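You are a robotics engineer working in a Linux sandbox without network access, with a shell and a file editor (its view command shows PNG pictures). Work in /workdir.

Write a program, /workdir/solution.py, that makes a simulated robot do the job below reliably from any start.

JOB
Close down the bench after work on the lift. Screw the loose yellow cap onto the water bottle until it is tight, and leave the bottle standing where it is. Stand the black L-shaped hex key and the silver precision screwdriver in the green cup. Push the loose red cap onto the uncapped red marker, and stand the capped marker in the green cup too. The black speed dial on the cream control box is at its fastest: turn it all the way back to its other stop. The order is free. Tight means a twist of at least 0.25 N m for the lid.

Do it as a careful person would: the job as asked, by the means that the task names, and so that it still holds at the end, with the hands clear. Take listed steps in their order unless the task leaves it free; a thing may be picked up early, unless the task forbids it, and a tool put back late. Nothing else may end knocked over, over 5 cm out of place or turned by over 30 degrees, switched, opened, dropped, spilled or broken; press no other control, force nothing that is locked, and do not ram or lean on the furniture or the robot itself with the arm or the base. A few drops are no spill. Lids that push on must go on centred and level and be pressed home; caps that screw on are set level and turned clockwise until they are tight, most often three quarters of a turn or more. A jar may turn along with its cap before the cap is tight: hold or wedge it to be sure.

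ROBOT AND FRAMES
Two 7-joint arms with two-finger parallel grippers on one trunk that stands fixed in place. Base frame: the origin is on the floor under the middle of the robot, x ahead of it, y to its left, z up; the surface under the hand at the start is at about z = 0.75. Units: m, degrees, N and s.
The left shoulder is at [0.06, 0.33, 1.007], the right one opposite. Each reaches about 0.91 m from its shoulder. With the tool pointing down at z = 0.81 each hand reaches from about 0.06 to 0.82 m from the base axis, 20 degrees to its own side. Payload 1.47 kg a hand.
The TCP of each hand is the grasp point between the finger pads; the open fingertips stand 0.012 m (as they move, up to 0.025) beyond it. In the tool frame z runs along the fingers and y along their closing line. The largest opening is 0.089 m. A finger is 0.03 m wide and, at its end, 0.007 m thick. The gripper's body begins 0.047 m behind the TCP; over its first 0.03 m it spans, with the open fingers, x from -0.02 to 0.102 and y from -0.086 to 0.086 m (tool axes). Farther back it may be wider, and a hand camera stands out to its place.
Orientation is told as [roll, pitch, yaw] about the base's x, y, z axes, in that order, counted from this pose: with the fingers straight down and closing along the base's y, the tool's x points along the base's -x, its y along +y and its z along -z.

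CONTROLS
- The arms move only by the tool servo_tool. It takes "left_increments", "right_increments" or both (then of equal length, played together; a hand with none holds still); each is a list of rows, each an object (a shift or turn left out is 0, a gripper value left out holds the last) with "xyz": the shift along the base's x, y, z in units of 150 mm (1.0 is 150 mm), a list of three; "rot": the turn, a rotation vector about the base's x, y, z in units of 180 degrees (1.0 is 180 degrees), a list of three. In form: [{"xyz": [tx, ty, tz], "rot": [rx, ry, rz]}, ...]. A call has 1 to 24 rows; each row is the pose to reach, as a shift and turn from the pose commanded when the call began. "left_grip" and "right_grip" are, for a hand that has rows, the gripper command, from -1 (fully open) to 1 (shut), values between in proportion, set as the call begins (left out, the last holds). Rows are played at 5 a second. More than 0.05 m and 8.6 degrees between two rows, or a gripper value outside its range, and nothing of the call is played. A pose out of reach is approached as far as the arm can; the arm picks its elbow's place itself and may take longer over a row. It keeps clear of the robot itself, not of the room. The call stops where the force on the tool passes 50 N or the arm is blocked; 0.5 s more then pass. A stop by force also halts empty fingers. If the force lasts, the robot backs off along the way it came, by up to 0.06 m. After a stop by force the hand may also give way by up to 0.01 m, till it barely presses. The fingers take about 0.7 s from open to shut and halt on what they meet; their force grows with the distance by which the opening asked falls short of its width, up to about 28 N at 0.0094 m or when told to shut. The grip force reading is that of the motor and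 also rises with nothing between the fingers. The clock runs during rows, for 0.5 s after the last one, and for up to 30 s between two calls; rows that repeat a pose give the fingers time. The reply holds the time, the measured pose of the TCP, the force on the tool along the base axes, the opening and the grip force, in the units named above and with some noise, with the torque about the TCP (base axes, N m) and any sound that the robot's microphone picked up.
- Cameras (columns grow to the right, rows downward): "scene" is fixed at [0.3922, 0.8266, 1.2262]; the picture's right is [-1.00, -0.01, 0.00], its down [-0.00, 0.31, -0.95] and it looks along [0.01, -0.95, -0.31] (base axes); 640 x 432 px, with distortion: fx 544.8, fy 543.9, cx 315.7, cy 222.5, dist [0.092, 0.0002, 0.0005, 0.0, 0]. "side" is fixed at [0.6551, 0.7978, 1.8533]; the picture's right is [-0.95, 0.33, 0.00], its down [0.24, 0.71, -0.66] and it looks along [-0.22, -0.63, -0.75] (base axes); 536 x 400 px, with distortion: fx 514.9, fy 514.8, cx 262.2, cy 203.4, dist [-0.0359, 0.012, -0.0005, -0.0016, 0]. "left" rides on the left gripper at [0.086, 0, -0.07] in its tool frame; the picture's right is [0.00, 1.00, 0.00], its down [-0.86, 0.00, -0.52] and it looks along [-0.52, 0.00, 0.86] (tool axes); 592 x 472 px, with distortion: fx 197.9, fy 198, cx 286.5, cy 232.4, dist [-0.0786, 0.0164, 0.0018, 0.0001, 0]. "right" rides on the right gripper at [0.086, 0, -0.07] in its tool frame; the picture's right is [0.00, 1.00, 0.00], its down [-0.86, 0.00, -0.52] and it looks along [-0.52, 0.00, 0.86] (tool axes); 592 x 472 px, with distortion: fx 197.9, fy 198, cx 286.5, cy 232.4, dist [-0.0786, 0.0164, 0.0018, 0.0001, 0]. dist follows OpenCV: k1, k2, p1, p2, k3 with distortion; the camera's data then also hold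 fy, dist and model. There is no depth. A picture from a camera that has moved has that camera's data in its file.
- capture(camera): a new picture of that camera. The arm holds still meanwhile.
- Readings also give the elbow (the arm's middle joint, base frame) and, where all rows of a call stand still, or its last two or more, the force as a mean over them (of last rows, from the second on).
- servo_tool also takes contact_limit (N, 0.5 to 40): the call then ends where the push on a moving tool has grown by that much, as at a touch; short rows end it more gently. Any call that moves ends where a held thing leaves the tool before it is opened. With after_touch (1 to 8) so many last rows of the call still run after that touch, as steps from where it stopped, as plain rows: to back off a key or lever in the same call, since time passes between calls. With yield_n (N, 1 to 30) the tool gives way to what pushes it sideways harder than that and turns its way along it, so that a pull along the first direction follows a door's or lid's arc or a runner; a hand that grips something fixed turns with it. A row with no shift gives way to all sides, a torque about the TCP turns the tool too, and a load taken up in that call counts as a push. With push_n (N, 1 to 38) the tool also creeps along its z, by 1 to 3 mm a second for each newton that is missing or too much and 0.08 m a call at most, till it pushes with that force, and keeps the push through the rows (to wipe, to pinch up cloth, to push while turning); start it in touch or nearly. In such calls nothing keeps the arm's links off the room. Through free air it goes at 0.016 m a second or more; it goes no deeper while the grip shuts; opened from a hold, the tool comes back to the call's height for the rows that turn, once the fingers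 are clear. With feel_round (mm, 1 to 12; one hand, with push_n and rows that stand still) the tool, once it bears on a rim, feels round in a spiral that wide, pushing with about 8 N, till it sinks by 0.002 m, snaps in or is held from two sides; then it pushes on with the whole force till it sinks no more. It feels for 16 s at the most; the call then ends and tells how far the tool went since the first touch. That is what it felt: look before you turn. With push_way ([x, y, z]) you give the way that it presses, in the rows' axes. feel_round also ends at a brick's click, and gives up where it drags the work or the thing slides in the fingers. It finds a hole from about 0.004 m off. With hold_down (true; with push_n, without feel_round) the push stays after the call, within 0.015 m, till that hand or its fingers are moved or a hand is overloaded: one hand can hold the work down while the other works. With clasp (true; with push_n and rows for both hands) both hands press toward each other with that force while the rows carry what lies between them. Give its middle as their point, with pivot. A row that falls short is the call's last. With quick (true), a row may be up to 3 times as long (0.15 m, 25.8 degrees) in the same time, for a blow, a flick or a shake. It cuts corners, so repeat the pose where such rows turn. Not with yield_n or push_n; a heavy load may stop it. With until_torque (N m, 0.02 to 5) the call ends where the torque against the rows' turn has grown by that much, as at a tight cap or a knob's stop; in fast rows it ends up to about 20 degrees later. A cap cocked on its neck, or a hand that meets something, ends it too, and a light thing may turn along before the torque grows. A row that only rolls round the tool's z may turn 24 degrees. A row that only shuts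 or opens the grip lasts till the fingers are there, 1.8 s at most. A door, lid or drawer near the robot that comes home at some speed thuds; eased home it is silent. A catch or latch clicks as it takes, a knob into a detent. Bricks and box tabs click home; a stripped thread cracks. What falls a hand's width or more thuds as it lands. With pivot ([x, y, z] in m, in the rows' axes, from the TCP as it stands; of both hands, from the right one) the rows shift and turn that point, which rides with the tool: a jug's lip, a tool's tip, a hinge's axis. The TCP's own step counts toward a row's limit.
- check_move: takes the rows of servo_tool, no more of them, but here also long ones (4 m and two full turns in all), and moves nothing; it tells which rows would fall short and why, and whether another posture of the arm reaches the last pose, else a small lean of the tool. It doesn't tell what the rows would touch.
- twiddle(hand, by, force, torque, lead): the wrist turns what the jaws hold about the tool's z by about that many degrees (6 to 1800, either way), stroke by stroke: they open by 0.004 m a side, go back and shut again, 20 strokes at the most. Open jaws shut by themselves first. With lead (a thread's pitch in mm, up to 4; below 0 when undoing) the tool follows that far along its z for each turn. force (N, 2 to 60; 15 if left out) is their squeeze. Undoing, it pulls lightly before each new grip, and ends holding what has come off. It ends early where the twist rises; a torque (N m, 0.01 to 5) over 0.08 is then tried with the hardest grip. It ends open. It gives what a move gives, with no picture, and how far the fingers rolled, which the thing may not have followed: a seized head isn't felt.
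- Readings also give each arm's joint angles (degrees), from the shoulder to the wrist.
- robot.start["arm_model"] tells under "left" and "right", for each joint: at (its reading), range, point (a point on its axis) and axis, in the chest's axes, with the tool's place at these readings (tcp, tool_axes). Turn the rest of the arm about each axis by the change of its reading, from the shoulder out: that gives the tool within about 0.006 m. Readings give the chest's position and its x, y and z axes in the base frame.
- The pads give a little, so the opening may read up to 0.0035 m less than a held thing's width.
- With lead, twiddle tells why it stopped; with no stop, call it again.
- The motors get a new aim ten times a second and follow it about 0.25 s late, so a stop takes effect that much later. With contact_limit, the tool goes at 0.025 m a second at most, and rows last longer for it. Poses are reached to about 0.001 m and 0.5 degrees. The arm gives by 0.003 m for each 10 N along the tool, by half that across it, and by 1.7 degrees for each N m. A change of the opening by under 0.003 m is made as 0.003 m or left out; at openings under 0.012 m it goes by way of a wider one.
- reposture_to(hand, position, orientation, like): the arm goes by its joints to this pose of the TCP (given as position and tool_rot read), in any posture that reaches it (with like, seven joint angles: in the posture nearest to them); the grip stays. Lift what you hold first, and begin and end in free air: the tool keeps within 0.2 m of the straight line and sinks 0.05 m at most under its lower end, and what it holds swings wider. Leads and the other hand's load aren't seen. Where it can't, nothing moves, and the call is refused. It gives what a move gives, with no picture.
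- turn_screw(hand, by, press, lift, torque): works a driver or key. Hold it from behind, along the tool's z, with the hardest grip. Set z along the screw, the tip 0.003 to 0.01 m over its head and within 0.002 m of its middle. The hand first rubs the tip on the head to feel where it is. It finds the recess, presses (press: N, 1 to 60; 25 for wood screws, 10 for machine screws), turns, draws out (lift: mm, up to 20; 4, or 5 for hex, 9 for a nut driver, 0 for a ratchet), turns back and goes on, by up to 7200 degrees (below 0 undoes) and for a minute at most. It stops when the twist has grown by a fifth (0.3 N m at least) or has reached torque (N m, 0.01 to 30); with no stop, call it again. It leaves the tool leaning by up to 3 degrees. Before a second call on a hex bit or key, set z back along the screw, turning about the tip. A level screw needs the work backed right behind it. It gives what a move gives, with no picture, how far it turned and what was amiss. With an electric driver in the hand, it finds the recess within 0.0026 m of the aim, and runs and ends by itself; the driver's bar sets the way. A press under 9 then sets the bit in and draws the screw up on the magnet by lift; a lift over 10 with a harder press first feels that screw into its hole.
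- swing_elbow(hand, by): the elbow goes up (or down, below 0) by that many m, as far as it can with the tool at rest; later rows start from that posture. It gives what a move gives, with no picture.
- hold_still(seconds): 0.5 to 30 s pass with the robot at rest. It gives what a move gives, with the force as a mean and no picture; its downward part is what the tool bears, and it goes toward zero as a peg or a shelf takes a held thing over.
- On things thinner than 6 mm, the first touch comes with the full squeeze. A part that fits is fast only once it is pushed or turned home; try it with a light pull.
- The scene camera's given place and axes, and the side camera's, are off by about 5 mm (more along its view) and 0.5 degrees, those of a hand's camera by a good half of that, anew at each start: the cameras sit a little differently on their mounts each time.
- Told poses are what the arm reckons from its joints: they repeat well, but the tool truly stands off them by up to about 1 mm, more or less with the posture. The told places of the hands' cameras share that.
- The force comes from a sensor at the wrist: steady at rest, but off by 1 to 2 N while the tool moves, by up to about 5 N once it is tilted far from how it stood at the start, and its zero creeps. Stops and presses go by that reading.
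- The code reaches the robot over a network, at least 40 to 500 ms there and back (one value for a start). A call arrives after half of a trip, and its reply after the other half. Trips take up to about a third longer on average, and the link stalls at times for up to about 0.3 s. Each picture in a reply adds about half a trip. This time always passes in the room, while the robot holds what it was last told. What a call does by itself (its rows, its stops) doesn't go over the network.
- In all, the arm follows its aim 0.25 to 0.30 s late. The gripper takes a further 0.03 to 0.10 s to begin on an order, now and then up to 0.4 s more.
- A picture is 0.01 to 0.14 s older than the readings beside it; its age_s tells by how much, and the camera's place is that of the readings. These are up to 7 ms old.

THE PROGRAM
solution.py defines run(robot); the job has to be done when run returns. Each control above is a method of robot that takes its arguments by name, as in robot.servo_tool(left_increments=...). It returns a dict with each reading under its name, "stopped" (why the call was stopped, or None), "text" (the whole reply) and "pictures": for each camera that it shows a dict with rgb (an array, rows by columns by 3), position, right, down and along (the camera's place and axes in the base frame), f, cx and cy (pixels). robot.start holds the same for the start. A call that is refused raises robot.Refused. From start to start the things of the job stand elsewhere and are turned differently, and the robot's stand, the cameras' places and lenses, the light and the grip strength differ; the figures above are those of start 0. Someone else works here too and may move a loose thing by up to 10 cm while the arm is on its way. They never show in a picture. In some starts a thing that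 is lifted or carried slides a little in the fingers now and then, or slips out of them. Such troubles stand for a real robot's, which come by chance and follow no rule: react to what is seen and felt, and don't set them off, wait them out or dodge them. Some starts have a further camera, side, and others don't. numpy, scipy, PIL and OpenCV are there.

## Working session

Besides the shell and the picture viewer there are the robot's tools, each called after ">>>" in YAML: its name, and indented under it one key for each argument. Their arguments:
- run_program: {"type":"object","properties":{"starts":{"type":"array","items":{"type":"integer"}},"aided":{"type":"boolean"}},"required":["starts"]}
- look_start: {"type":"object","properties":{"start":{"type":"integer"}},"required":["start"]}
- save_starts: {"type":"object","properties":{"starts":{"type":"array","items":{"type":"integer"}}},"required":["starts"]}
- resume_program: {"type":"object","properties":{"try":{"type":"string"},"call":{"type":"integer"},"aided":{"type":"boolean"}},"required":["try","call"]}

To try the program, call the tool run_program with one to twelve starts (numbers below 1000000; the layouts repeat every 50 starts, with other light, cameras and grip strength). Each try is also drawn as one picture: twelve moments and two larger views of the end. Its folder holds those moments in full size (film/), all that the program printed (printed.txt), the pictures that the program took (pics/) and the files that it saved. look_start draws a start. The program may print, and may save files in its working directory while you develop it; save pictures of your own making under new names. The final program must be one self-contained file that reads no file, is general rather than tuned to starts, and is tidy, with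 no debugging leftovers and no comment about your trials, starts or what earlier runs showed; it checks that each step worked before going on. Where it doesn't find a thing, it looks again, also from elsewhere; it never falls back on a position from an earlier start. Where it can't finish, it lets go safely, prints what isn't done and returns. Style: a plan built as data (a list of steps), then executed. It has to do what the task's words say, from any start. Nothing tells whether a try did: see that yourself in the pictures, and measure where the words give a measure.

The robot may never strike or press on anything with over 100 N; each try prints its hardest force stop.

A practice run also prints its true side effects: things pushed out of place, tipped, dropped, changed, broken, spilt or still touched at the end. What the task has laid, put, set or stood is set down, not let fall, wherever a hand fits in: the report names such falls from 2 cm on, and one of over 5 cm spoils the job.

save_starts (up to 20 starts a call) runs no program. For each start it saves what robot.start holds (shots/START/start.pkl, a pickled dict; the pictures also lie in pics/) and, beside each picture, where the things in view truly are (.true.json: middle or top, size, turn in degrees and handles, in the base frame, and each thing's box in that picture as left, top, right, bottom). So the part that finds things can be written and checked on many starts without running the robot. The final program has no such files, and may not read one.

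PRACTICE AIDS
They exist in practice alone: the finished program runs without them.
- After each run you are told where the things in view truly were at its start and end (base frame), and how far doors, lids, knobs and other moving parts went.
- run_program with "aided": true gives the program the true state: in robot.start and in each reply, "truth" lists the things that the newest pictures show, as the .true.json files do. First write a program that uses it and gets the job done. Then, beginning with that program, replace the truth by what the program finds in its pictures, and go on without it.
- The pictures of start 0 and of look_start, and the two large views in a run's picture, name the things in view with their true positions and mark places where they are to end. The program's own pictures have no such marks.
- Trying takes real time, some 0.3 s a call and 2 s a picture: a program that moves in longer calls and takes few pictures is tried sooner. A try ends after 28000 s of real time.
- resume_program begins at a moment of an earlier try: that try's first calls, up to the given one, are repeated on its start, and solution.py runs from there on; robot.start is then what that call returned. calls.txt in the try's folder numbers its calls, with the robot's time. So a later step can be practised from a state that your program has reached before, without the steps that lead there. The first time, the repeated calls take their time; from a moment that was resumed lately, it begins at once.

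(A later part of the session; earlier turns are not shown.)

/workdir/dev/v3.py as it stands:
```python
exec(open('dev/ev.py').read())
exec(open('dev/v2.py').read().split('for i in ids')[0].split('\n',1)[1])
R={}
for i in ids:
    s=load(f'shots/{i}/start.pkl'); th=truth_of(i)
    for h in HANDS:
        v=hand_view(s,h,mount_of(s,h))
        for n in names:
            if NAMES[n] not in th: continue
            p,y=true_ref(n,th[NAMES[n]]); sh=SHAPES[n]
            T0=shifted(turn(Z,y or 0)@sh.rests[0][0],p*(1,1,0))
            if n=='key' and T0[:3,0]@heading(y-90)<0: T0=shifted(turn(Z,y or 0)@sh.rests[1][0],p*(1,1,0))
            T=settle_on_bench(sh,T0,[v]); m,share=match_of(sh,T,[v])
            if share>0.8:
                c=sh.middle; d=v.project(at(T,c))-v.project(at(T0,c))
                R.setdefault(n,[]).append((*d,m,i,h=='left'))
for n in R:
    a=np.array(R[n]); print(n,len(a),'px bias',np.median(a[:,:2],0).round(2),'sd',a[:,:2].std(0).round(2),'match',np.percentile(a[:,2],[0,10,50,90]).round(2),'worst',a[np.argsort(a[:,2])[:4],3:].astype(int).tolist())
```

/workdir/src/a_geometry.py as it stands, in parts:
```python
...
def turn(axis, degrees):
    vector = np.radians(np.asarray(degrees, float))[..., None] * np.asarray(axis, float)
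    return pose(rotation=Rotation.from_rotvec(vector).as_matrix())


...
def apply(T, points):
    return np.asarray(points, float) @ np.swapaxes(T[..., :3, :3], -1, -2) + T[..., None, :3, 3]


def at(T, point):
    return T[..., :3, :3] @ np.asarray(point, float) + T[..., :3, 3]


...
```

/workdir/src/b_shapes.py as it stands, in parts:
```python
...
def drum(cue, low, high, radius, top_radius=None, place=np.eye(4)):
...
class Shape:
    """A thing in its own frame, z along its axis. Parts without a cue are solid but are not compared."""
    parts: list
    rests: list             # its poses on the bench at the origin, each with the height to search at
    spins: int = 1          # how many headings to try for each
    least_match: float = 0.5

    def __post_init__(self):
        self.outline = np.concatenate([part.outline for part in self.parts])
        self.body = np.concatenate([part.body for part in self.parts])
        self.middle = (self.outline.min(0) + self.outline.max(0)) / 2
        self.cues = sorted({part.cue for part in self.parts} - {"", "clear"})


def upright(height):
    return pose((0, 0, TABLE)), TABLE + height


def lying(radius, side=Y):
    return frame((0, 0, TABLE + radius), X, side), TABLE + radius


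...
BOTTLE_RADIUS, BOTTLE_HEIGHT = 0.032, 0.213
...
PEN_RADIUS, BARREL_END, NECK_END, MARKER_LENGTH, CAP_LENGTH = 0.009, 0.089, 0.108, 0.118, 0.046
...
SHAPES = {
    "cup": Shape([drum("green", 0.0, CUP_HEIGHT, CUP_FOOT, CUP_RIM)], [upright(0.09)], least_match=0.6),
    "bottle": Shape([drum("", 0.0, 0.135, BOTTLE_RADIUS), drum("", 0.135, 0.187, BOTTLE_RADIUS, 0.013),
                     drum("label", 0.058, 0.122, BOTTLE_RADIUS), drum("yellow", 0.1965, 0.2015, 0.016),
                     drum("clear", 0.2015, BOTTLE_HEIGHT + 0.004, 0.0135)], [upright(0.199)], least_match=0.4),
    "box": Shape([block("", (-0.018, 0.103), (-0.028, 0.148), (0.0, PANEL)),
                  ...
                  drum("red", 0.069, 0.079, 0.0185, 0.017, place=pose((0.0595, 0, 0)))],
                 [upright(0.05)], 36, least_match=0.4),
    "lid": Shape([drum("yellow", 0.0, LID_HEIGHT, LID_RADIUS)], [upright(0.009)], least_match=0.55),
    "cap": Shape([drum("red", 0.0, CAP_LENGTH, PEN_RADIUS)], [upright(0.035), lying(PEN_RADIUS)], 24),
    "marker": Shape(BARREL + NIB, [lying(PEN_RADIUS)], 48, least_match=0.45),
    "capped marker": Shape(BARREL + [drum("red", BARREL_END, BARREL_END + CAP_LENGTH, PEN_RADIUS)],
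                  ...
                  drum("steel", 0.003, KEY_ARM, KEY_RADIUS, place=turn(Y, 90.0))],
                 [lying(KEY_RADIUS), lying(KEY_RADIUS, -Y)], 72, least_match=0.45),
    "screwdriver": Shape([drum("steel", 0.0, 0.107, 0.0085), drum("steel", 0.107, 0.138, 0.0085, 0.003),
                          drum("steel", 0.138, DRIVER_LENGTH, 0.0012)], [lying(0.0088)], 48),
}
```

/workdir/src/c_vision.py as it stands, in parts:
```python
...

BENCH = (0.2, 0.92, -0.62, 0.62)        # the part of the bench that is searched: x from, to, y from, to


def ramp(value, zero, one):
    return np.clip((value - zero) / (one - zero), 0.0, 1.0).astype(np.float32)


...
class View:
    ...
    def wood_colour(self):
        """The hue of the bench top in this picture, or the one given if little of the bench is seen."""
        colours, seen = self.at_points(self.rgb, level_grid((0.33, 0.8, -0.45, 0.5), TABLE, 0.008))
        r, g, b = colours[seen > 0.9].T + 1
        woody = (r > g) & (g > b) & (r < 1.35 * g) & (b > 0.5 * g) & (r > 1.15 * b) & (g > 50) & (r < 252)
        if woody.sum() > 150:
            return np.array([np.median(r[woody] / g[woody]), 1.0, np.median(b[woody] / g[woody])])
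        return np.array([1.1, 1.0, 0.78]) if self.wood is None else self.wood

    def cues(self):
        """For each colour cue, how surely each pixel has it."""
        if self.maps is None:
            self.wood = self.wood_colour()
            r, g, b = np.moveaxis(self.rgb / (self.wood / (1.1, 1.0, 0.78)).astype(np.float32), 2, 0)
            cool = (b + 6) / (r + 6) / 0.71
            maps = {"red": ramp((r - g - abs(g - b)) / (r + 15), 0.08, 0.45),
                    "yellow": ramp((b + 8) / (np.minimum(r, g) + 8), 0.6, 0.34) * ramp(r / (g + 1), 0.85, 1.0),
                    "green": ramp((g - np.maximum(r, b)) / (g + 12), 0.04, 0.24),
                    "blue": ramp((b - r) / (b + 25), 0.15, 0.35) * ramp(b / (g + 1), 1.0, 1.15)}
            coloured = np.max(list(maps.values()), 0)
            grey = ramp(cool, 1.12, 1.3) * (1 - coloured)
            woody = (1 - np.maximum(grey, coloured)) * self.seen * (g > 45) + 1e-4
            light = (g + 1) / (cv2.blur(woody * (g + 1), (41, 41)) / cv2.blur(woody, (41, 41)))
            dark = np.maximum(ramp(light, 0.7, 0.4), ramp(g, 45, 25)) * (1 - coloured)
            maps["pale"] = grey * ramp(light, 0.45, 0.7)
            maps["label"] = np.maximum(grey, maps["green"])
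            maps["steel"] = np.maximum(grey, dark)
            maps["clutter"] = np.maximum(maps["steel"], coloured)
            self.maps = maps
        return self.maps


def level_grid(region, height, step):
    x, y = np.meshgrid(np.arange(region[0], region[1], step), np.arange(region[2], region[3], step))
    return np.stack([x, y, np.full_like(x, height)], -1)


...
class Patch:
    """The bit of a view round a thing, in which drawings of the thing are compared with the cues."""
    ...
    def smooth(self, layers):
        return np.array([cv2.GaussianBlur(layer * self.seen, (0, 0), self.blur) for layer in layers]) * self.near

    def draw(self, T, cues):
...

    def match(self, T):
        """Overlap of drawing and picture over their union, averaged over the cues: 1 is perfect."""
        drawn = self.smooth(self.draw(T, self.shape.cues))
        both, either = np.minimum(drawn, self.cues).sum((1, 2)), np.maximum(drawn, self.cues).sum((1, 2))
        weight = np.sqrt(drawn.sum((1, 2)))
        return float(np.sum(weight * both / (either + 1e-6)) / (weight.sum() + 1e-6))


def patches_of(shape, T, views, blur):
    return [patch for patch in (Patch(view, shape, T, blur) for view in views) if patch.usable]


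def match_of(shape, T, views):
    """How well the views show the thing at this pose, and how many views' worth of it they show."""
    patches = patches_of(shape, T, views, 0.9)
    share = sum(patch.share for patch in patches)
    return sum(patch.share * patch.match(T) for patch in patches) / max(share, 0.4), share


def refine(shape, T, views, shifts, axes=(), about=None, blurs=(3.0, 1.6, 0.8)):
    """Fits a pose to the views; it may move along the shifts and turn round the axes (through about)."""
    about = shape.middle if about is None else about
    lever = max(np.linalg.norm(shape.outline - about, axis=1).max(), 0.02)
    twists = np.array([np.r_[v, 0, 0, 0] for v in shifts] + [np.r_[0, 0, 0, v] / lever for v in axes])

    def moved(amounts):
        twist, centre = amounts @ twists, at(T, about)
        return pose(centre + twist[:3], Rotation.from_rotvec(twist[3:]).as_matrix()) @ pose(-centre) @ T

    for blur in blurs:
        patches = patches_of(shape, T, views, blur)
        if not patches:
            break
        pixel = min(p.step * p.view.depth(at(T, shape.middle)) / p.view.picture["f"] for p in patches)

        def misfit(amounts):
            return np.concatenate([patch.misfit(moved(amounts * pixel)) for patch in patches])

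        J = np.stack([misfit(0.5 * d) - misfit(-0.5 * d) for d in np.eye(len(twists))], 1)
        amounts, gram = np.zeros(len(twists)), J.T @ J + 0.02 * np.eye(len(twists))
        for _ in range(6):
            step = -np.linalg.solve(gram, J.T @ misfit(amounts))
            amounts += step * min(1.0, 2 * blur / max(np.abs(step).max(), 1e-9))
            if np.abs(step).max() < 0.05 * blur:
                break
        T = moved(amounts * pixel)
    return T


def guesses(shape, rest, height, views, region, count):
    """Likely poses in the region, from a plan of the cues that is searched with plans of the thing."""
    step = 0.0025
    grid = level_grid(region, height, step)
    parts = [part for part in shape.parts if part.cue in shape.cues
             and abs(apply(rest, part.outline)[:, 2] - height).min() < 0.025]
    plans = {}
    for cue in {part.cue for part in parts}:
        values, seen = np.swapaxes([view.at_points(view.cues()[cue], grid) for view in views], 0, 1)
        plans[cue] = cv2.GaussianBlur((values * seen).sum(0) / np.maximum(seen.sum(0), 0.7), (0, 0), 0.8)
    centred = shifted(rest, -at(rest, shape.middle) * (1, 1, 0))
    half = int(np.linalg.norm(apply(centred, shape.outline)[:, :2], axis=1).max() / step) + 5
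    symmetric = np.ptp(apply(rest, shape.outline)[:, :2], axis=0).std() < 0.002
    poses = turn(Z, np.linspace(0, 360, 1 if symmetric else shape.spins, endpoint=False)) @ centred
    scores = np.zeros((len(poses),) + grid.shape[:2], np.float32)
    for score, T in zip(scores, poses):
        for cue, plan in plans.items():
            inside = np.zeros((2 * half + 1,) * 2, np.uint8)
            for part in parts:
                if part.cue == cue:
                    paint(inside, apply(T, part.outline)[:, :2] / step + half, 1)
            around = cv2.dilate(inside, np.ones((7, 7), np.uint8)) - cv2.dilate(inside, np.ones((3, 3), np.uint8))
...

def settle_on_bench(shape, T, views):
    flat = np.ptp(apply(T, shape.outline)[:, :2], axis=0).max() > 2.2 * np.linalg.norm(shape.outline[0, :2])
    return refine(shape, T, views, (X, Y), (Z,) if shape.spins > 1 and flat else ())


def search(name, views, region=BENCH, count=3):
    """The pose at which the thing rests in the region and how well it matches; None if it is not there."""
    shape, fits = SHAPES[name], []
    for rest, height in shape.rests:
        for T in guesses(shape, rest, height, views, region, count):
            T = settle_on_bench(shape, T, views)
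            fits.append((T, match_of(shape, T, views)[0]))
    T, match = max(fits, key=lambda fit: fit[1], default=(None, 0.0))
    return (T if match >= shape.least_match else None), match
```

View /workdir/dev/m.png

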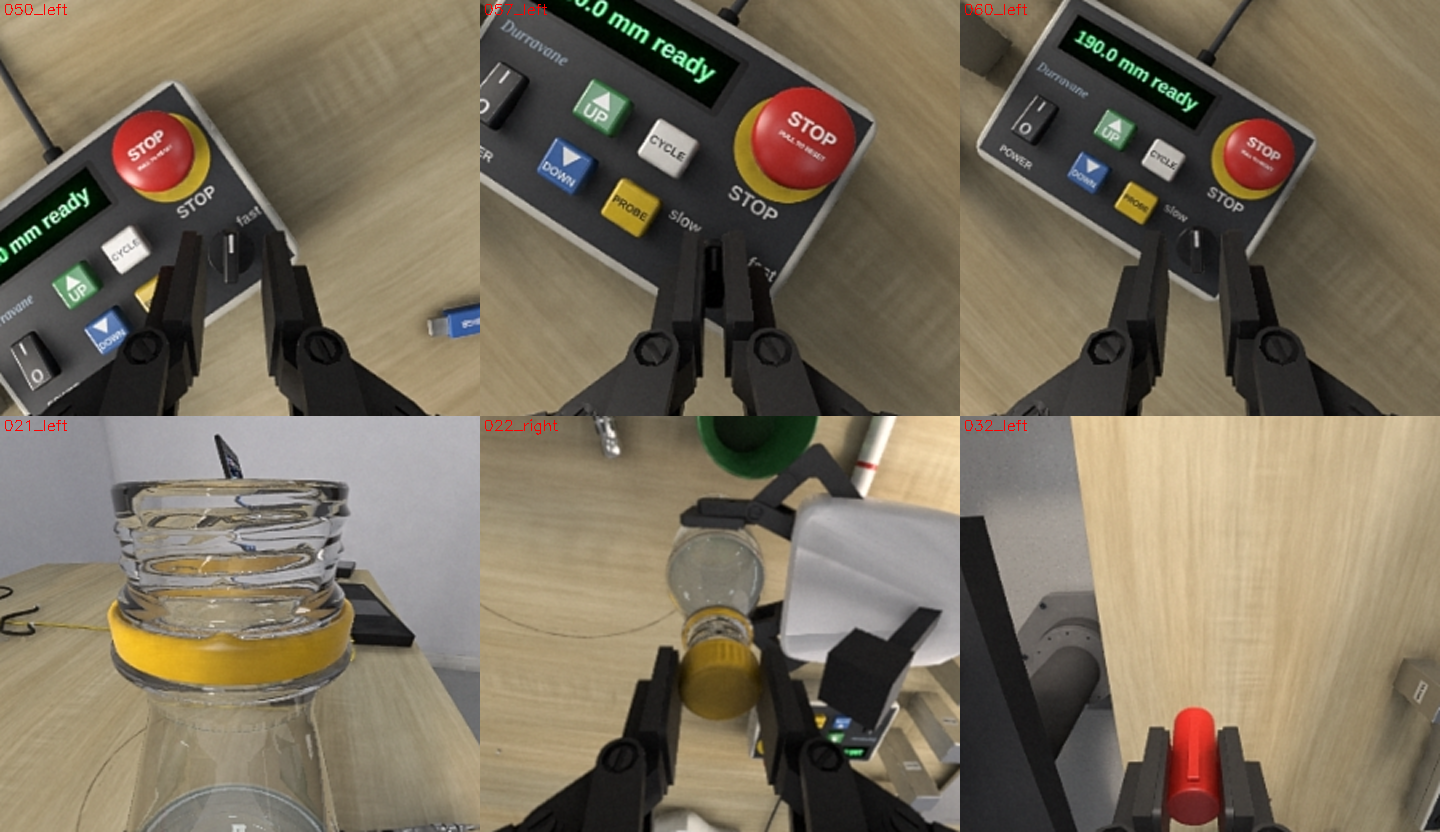

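```bash
cd /workdir; python - <<'EOF'
s=open('src/c_vision.py').read()
a=s.index('    def cues(self):'); b=s.index('def level_grid')
s=s[:a]+'''    def cues(self):
        """For each colour cue, how surely each pixel has it."""
        if self.maps is None:
            self.wood = self.wood_colour()
            r, g, b = np.moveaxis(self.rgb / (self.wood / WOOD).astype(np.float32), 2, 0)
            maps = {"red": ramp((r - g - abs(g - b)) / (r + 15), 0.08, 0.45),
                    "yellow": ramp((b + 8) / (np.minimum(r, g) + 8), 0.68, 0.32) * ramp(r / (g + 1), 0.85, 1.0),
                    "green": ramp((g - np.maximum(r, b)) / (g + 12), 0.04, 0.24),
                    "blue": ramp((b - r) / (b + 25), 0.15, 0.35) * ramp(b / (g + 1), 1.0, 1.15)}
            maps["yellow"] *= ramp(g / (r + 1), 0.5, 0.62)
            plain = 1 - np.max(list(maps.values()), 0)
            glare = ramp(self.rgb[..., 0], 244, 252)
            grey = ramp((b + 6) / (r + 6), 0.79, 0.91) * plain
            woody = np.minimum(plain, 1 - grey * (1 - glare)) * self.seen * (g > 45) + 1e-4
            light = (g + 1) / (cv2.blur(woody * (g + 1), (41, 41)) / cv2.blur(woody, (41, 41)))
            dark = np.maximum(ramp(light, 0.86, 0.52), ramp(g, 45, 25)) * plain
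            maps["pale"] = grey * ramp(light, 0.45, 0.7) * (1 - glare * ramp(self.rgb[..., 2], 250, 238))
            maps["label"] = np.maximum(maps["pale"], maps["green"])
            maps["steel"] = np.maximum(grey * (1 - glare), dark)
            maps["clutter"] = np.max([maps["steel"], maps["pale"], 1 - plain], 0)
            self.maps = maps
        return self.maps


'''+s[b:]
s=s.replace("return np.array([1.1, 1.0, 0.78]) if self.wood is None else self.wood","return WOOD if self.wood is None else self.wood")
s=s.replace("# the part of the bench that is searched: x from, to, y from, to\n","# the part of the bench that is searched: x from, to, y from, to\nWOOD = np.array([1.1, 1.0, 0.78])       # the hue of the bench top, to which each picture is balanced\n")
a=s.index('    def match(self, T):'); b=s.index('def refine(')
s=s[:a]+'''    def match(self, T):
        """Overlap of drawing and picture over their union, a pixel's shift allowed: 1 is perfect."""
        drawn, best = self.smooth(self.draw(T, self.shape.cues)), 0.0
        weight = np.sqrt(drawn.sum((1, 2)))
        for shift in itertools.product((-1, 0, 1), repeat=2):
            moved = np.roll(drawn, shift, (1, 2))
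            both, either = np.minimum(moved, self.cues).sum((1, 2)), np.maximum(moved, self.cues).sum((1, 2))
            best = max(best, float(np.sum(weight * both / (either + 1e-6)) / (weight.sum() + 1e-6)))
        return best


def patches_of(shape, T, views, blur):
    return [patch for patch in (Patch(view, shape, T, blur) for view in views) if patch.usable]


def best_views(shape, T, views, count=3):
    """Those of the views that show most of the thing, and from nearest."""
    def worth(patch):
        return patch.share ** 2 / np.linalg.norm(patch.view.camera[:3, 3] - at(T, shape.middle))
    return [patch.view for patch in sorted(patches_of(shape, T, views, 0.9), key=worth, reverse=True)[:count]]


def match_of(shape, T, views):
    """How well the views show the thing at this pose, and how many views' worth of it they show."""
    patches = patches_of(shape, T, views, 0.9)
    share = sum(patch.share for patch in patches)
    return sum(patch.share * patch.match(T) for patch in patches) / max(share, 0.4), share


'''+s[b:]
a=s.index('def settle_on_bench')
s=s[:a]+'''def settle_on_bench(shape, T, views):
    """The resting pose near T that fits the views best, and its match."""
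    views = best_views(shape, T, views)
    T = refine(shape, T, views, (X, Y), () if shape.round and T[2, 2] ** 2 > 0.9 else (Z,))
    return T, match_of(shape, T, views)[0]


def search(name, views, region=BENCH, hints=()):
    """The pose at which the thing rests in the region and how well it matches; None if it is not there."""
    shape = SHAPES[name]
    starts = list(hints) + [T for rest in shape.rests for T in guesses(shape, *rest, views, region, 3)]
    T, match = max((settle_on_bench(shape, T, views) for T in starts), key=lambda fit: fit[1], default=(None, 0.0))
    return (T if match >= shape.least_match else None), match
'''
s=s.replace('''    symmetric = np.ptp(apply(rest, shape.outline)[:, :2], axis=0).std() < 0.002
    poses = turn(Z, np.linspace(0, 360, 1 if symmetric else shape.spins, endpoint=False)) @ centred''','''    poses = turn(Z, np.arange(0, 360, 360 if shape.round and rest[2, 2] ** 2 > 0.9 else 7.5)) @ centred''')
s=s.replace('''             and abs(apply(rest, part.outline)[:, 2] - height).min() < 0.025]''','''             and abs(apply(rest, part.body)[:, 2] - height).min() < 0.025]''')
open('src/c_vision.py','w').write(s)
s=open('src/b_shapes.py').read()
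s=s.replace('''    spins: int = 1          # how many headings to try for each
    least_match: float = 0.5
''','''    least_match: float = 0.5
    round: bool = True
''')
s=s.replace('''drum("", 0.0, 0.135, BOTTLE_RADIUS), drum("", 0.135, 0.187, BOTTLE_RADIUS, 0.013),
                     drum("label", 0.058, 0.122, BOTTLE_RADIUS), drum("yellow", 0.1965, 0.2015, 0.016),
                     drum("clear", 0.2015, BOTTLE_HEIGHT + 0.004, 0.0135)], [upright(0.199)], least_match=0.4),''','''drum("", 0.0, 0.135, BOTTLE_RADIUS), drum("", 0.135, 0.187, BOTTLE_RADIUS, 0.013),
                     drum("label", 0.02, 0.145, BOTTLE_RADIUS - 0.002)] + NECK, [upright(0.11)], least_match=0.4),''')
s=s.replace('NIB = [','''NECK = [drum("yellow", 0.1965, 0.2015, 0.016), drum("clear", 0.2015, BOTTLE_HEIGHT, 0.0135)]
NIB = [''')
s=s.replace('[upright(0.05)], 36, least_match=0.4)','[upright(0.05)], least_match=0.4, round=False)').replace('lying(PEN_RADIUS)], 24)','lying(PEN_RADIUS)])').replace('], 48, least','], least').replace('], 72, least_match=0.45)','], least_match=0.45, round=False)').replace('[lying(0.0088)], 48)','[lying(0.0088)])')
open('src/b_shapes.py','w').write(s)
s=open('dev/v3.py').read().replace("T=settle_on_bench(sh,T0,[v]);","T=settle_on_bench(sh,T0,[v])[0];"); open('dev/v3.py','w').write(s)
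EOF
python dev/v3.py all; python dev/v2.py all
```

```text
cup 60 px bias [-0.16  0.24] sd [0.65 0.76] match [0.82 0.85 0.9  0.94] worst [[7, 0], [7, 1], [10, 0], [6, 0]]
box 32 px bias [0.   0.37] sd [0.65 0.6 ] match [0.56 0.6  0.63 0.68] worst [[28, 1], [17, 1], [23, 1], [11, 0]]
cap 60 px bias [-0.4  0.3] sd [1.04 0.88] match [0.5  0.55 0.69 0.77] worst [[14, 0], [7, 0], [6, 0], [2, 0]]
marker 60 px bias [-0.11  0.04] sd [0.72 0.77] match [0.1  0.51 0.62 0.72] worst [[14, 0], [21, 0], [25, 0], [6, 0]]
screwdriver 59 px bias [-0.36 -0.51] sd [5.22 5.15] match [0.43 0.56 0.72 0.78] worst [[29, 1], [13, 1], [8, 1], [2, 1]]
key 60 px bias [-0.39 -0.13] sd [1.3  1.29] match [0.17 0.59 0.81 0.88] worst [[12, 0], [3, 0], [9, 0], [28, 0]]
bottle 45 px bias [ 0.86 -0.17] sd [0.88 1.24] match [0.32 0.37 0.58 0.71] worst [[25, 0], [4, 0], [16, 0], [17, 0]]
lid 50 px bias [-0.17 -0.23] sd [0.57 0.66] match [0.5  0.65 0.74 0.78] worst [[7, 0], [16, 1], [5, 1], [16, 0]]
0 4.8s cup 4.4,0.1,0 0.90 | bott -275.2,-421.1,0 0.74 | box 4.5,5.0,-3 0.67 | lid 6.8,-2.8,0 0.58 | cap 3.7,-0.4,0 0.62 | mark 3.8,-0.2,-0 0.62 | scre 3.2,-0.0,0 0.78 | key 2.5,-1.5,-0 0.81
1 4.8s cup 0.5,-1.3,0 0.91 | bott NONE 0.26 | box 3.0,-1.7,-2 0.64 | lid 1.3,-0.1,0 0.75 | cap 1.3,-1.7,0 0.67 | mark 1.4,-0.7,-0 0.58 | scre -0.4,-0.8,0 0.76 | key 1.3,-2.0,0 0.76
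2 5.1s cup -0.2,1.5,0 0.91 | bott -121.0,-387.8,0 0.70 | box -2.5,5.1,-1 0.66 | lid 0.3,2.4,0 0.76 | cap -0.6,-0.1,0 0.61 | mark -0.3,0.4,0 0.61 | scre -254.0,-283.5,-178 0.51 | key -2.3,0.1,0 0.76
3 4.9s cup 4.6,-1.7,0 0.88 | bott -60.4,-831.7,0 0.58 | box 5.1,-0.1,-2 0.61 | lid 1.2,-2.0,0 0.74 | cap 4.6,-0.0,0 0.70 | mark 2.8,0.8,-1 0.62 | scre -1.3,-1.0,0 0.69 | key NONE 0.32
4 5.0s cup 4.8,-0.0,0 0.92 | bott 423.8,317.4,0 0.41 | box -0.2,4.0,-4 0.61 | lid 3.5,-2.6,0 0.78 | cap 3.1,-1.7,0 0.69 | mark 2.0,-1.4,-0 0.64 | scre NONE 0.46 | key NONE 0.29
5 4.8s cup -2.9,0.1,0 0.92 | bott -232.8,-513.2,0 0.69 | box -5.9,1.5,-2 0.63 | lid -4.2,0.9,0 0.63 | cap -3.1,-1.7,0 0.69 | mark -2.0,0.4,-0 0.51 | scre NONE 0.45 | key -2.4,-1.7,-0 0.77
6 6.1s cup 0.9,-0.4,0 0.90 | bott -330.0,803.9,0 0.61 | box -0.4,0.9,-2 0.64 | lid 0.4,-0.6,0 0.73 | cap 1.7,-0.8,0 0.63 | mark 1.5,0.4,-0 0.51 | scre NONE 0.50 | key 1.8,-1.9,-0 0.75
7 5.4s cup 0.6,-1.0,0 0.82 | bott -242.8,-384.0,0 0.71 | box -2.4,0.4,-1 0.64 | lid -2.3,0.0,0 0.58 | cap -1.4,-0.7,0 0.65 | mark -1.0,-0.1,-0 0.66 | scre -1.7,0.2,0 0.75 | key NONE 0.32
8 6.8s cup -1.0,-0.4,0 0.90 | bott -92.9,-336.0,0 0.70 | box 1.2,0.3,-3 0.64 | lid -2.1,-1.2,0 0.66 | cap -0.3,-2.2,0 0.65 | mark -0.1,-0.9,-0 0.57 | scre -141.9,835.1,-176 0.62 | key NONE 0.35
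9 4.9s cup 0.9,-1.0,0 0.88 | bott -298.4,-306.3,0 0.65 | box -0.4,1.3,-2 0.70 | lid 0.3,-0.8,0 0.77 | cap 0.6,-1.4,0 0.75 | mark 0.8,0.3,-0 0.70 | scre 0.4,-1.1,-0 0.76 | key -0.4,-1.4,-0 0.85
10 4.8s cup -0.1,0.9,0 0.87 | bott -316.5,590.9,0 0.63 | box -3.8,3.1,-2 0.63 | lid -0.3,2.9,0 0.61 | cap -0.6,0.6,0 0.65 | mark -0.5,0.5,0 0.63 | scre -1.7,1.1,-1 0.76 | key NONE 0.39
11 5.0s cup 0.3,-0.6,0 0.92 | bott -184.5,396.2,0 0.50 | box -2.1,0.7,-2 0.62 | lid -2.7,0.1,0 0.74 | cap 0.5,-0.5,0 0.74 | mark -0.6,0.2,-0 0.66 | scre -2.2,0.9,-0 0.74 | key -0.6,-0.9,0 0.77
12 4.6s cup 0.2,-1.1,0 0.88 | bott -53.6,-614.8,0 0.61 | box -1.8,0.9,-1 0.63 | lid -1.4,-0.4,0 0.72 | cap 0.7,-1.1,0 0.65 | mark -0.0,-0.2,-0 0.65 | scre -86.8,-96.5,180 0.73 | key NONE 0.36
13 6.3s cup 4.5,-1.1,0 0.90 | bott -189.3,626.6,0 0.50 | box 5.6,0.0,-2 0.64 | lid 4.9,-3.0,0 0.77 | cap 3.7,-2.3,0 0.65 | mark 4.2,-0.4,-1 0.60 | scre NONE 0.50 | key 2.9,-4.7,0 0.76
14 4.7s cup 0.2,-3.0,0 0.91 | bott -133.0,701.0,0 0.70 | box 1.8,-3.5,-0 0.64 | lid -0.8,-4.0,0 0.68 | cap 1.0,-6.0,0 0.54 | mark 1.5,-4.7,1 0.65 | scre -261.2,851.5,92 0.57 | key 0.0,-4.1,-1 0.77
15 4.6s cup -0.8,0.1,0 0.88 | bott -168.8,-485.1,0 0.68 | box -1.1,3.2,-2 0.68 | lid -0.5,0.8,0 0.77 | cap -1.2,-0.5,0 0.73 | mark -0.0,0.2,-0 0.72 | scre 0.5,0.3,0 0.83 | key -1.9,1.4,1 0.73
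16 4.6s cup -0.0,-0.2,0 0.89 | bott -100.2,-555.8,0 0.51 | box -2.9,1.6,-2 0.62 | lid NONE 0.53 | cap 0.2,0.4,0 0.69 | mark -0.8,0.1,0 0.63 | scre -68.9,-105.6,179 0.72 | key NONE 0.36
17 4.6s cup -0.1,-0.4,0 0.91 | bott -256.3,-547.0,0 0.77 | box -0.1,0.8,-1 0.62 | lid 2.9,2.2,0 0.56 | cap -0.6,-1.6,0 0.71 | mark 0.1,-1.9,0 0.57 | scre -1.1,-3.7,-0 0.75 | key -1.1,-2.6,0 0.85
18 4.6s cup -3.2,-0.8,0 0.87 | bott -300.0,-315.7,0 0.73 | box -3.8,2.9,-2 0.62 | lid -4.6,1.1,0 0.76 | cap -3.4,-2.4,0 0.65 | mark -2.6,0.3,-0 0.61 | scre -95.9,-91.0,-180 0.69 | key NONE 0.32
19 4.9s cup -0.4,-0.5,0 0.91 | bott 354.6,368.7,0 0.42 | box -1.9,1.1,-2 0.62 | lid -2.1,1.2,0 0.72 | cap -0.7,-1.8,0 0.71 | mark -0.1,-0.2,-0 0.59 | scre -90.5,88.6,179 0.72 | key -2.1,-1.6,1 0.79
20 4.5s cup 0.7,1.3,0 0.91 | bott 65.2,-566.9,0 0.53 | box -0.2,0.9,-1 0.65 | lid -1.1,1.2,0 0.74 | cap 0.3,0.7,0 0.74 | mark 0.5,1.2,-0 0.65 | scre NONE 0.47 | key NONE 0.35
21 4.6s cup 2.4,-0.3,0 0.88 | bott -25.5,-611.9,0 0.55 | box -2.5,2.2,-2 0.64 | lid -1.1,-0.8,0 0.73 | cap 1.6,-0.1,0 0.66 | mark NONE 0.29 | scre -354.5,757.3,-49 0.50 | key -1.0,-2.7,1 0.75
22 5.0s cup -1.1,-1.4,0 0.93 | bott -81.0,-817.4,0 0.56 | box -2.3,-0.7,-2 0.63 | lid -1.2,-0.5,0 0.78 | cap -1.1,-2.5,0 0.69 | mark -1.0,-0.9,-1 0.65 | scre -1.5,-0.8,1 0.75 | key NONE 0.35
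23 5.3s cup 1.2,0.1,0 0.90 | bott -94.0,-609.5,0 0.63 | box 0.5,1.9,-2 0.62 | lid NONE 0.54 | cap 1.1,-0.2,0 0.72 | mark 1.3,1.3,-0 0.55 | scre -363.4,-371.6,29 0.55 | key 1.6,-1.1,-1 0.79
24 5.1s cup -0.3,-2.0,0 0.90 | bott 42.9,-500.2,0 0.49 | box -1.9,-0.7,-2 0.65 | lid -1.4,-2.2,0 0.75 | cap -0.3,-2.4,0 0.76 | mark -0.4,-2.1,-0 0.68 | scre NONE 0.44 | key -1.6,-3.6,0 0.81
25 5.9s cup 0.1,2.1,0 0.92 | bott -161.0,-578.8,0 0.81 | box -0.4,3.4,-1 0.64 | lid -1.6,2.6,0 0.74 | cap -0.0,1.4,0 0.70 | mark 1.2,2.8,-2 0.55 | scre NONE 0.38 | key -0.1,0.9,-0 0.81
26 5.4s cup 0.3,0.7,0 0.89 | bott -10.5,-627.5,0 0.60 | box -1.5,3.5,-2 0.65 | lid -1.3,1.7,0 0.73 | cap 0.2,0.4,0 0.67 | mark 0.7,1.3,-0 0.63 | scre 63.7,115.6,-178 0.72 | key 0.3,-0.3,0 0.86
27 5.9s cup 4.8,1.7,0 0.87 | bott 15.7,-444.0,0 0.70 | box 2.6,1.0,-2 0.64 | lid 0.2,-0.4,0 0.76 | cap 4.7,-0.7,0 0.61 | mark 2.7,1.7,-0 0.72 | scre 0.3,-0.0,-1 0.76 | key 0.4,1.8,-0 0.72
28 6.1s cup 0.4,-1.1,0 0.91 | bott -315.9,-563.1,0 0.81 | box 2.0,0.7,-1 0.58 | lid -0.2,0.5,0 0.73 | cap 1.3,-1.0,0 0.69 | mark 0.6,-1.1,-0 0.56 | scre 0.8,-1.3,1 0.71 | key NONE 0.34
29 5.2s cup 2.5,0.4,0 0.93 | bott 19.0,-545.9,0 0.58 | box 1.7,3.3,-2 0.66 | lid 0.4,-0.7,0 0.70 | cap 2.8,0.0,0 0.67 | mark 2.4,0.5,0 0.61 | scre 107.9,-345.5,2 0.51 | key 0.8,-0.6,0 0.78
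```

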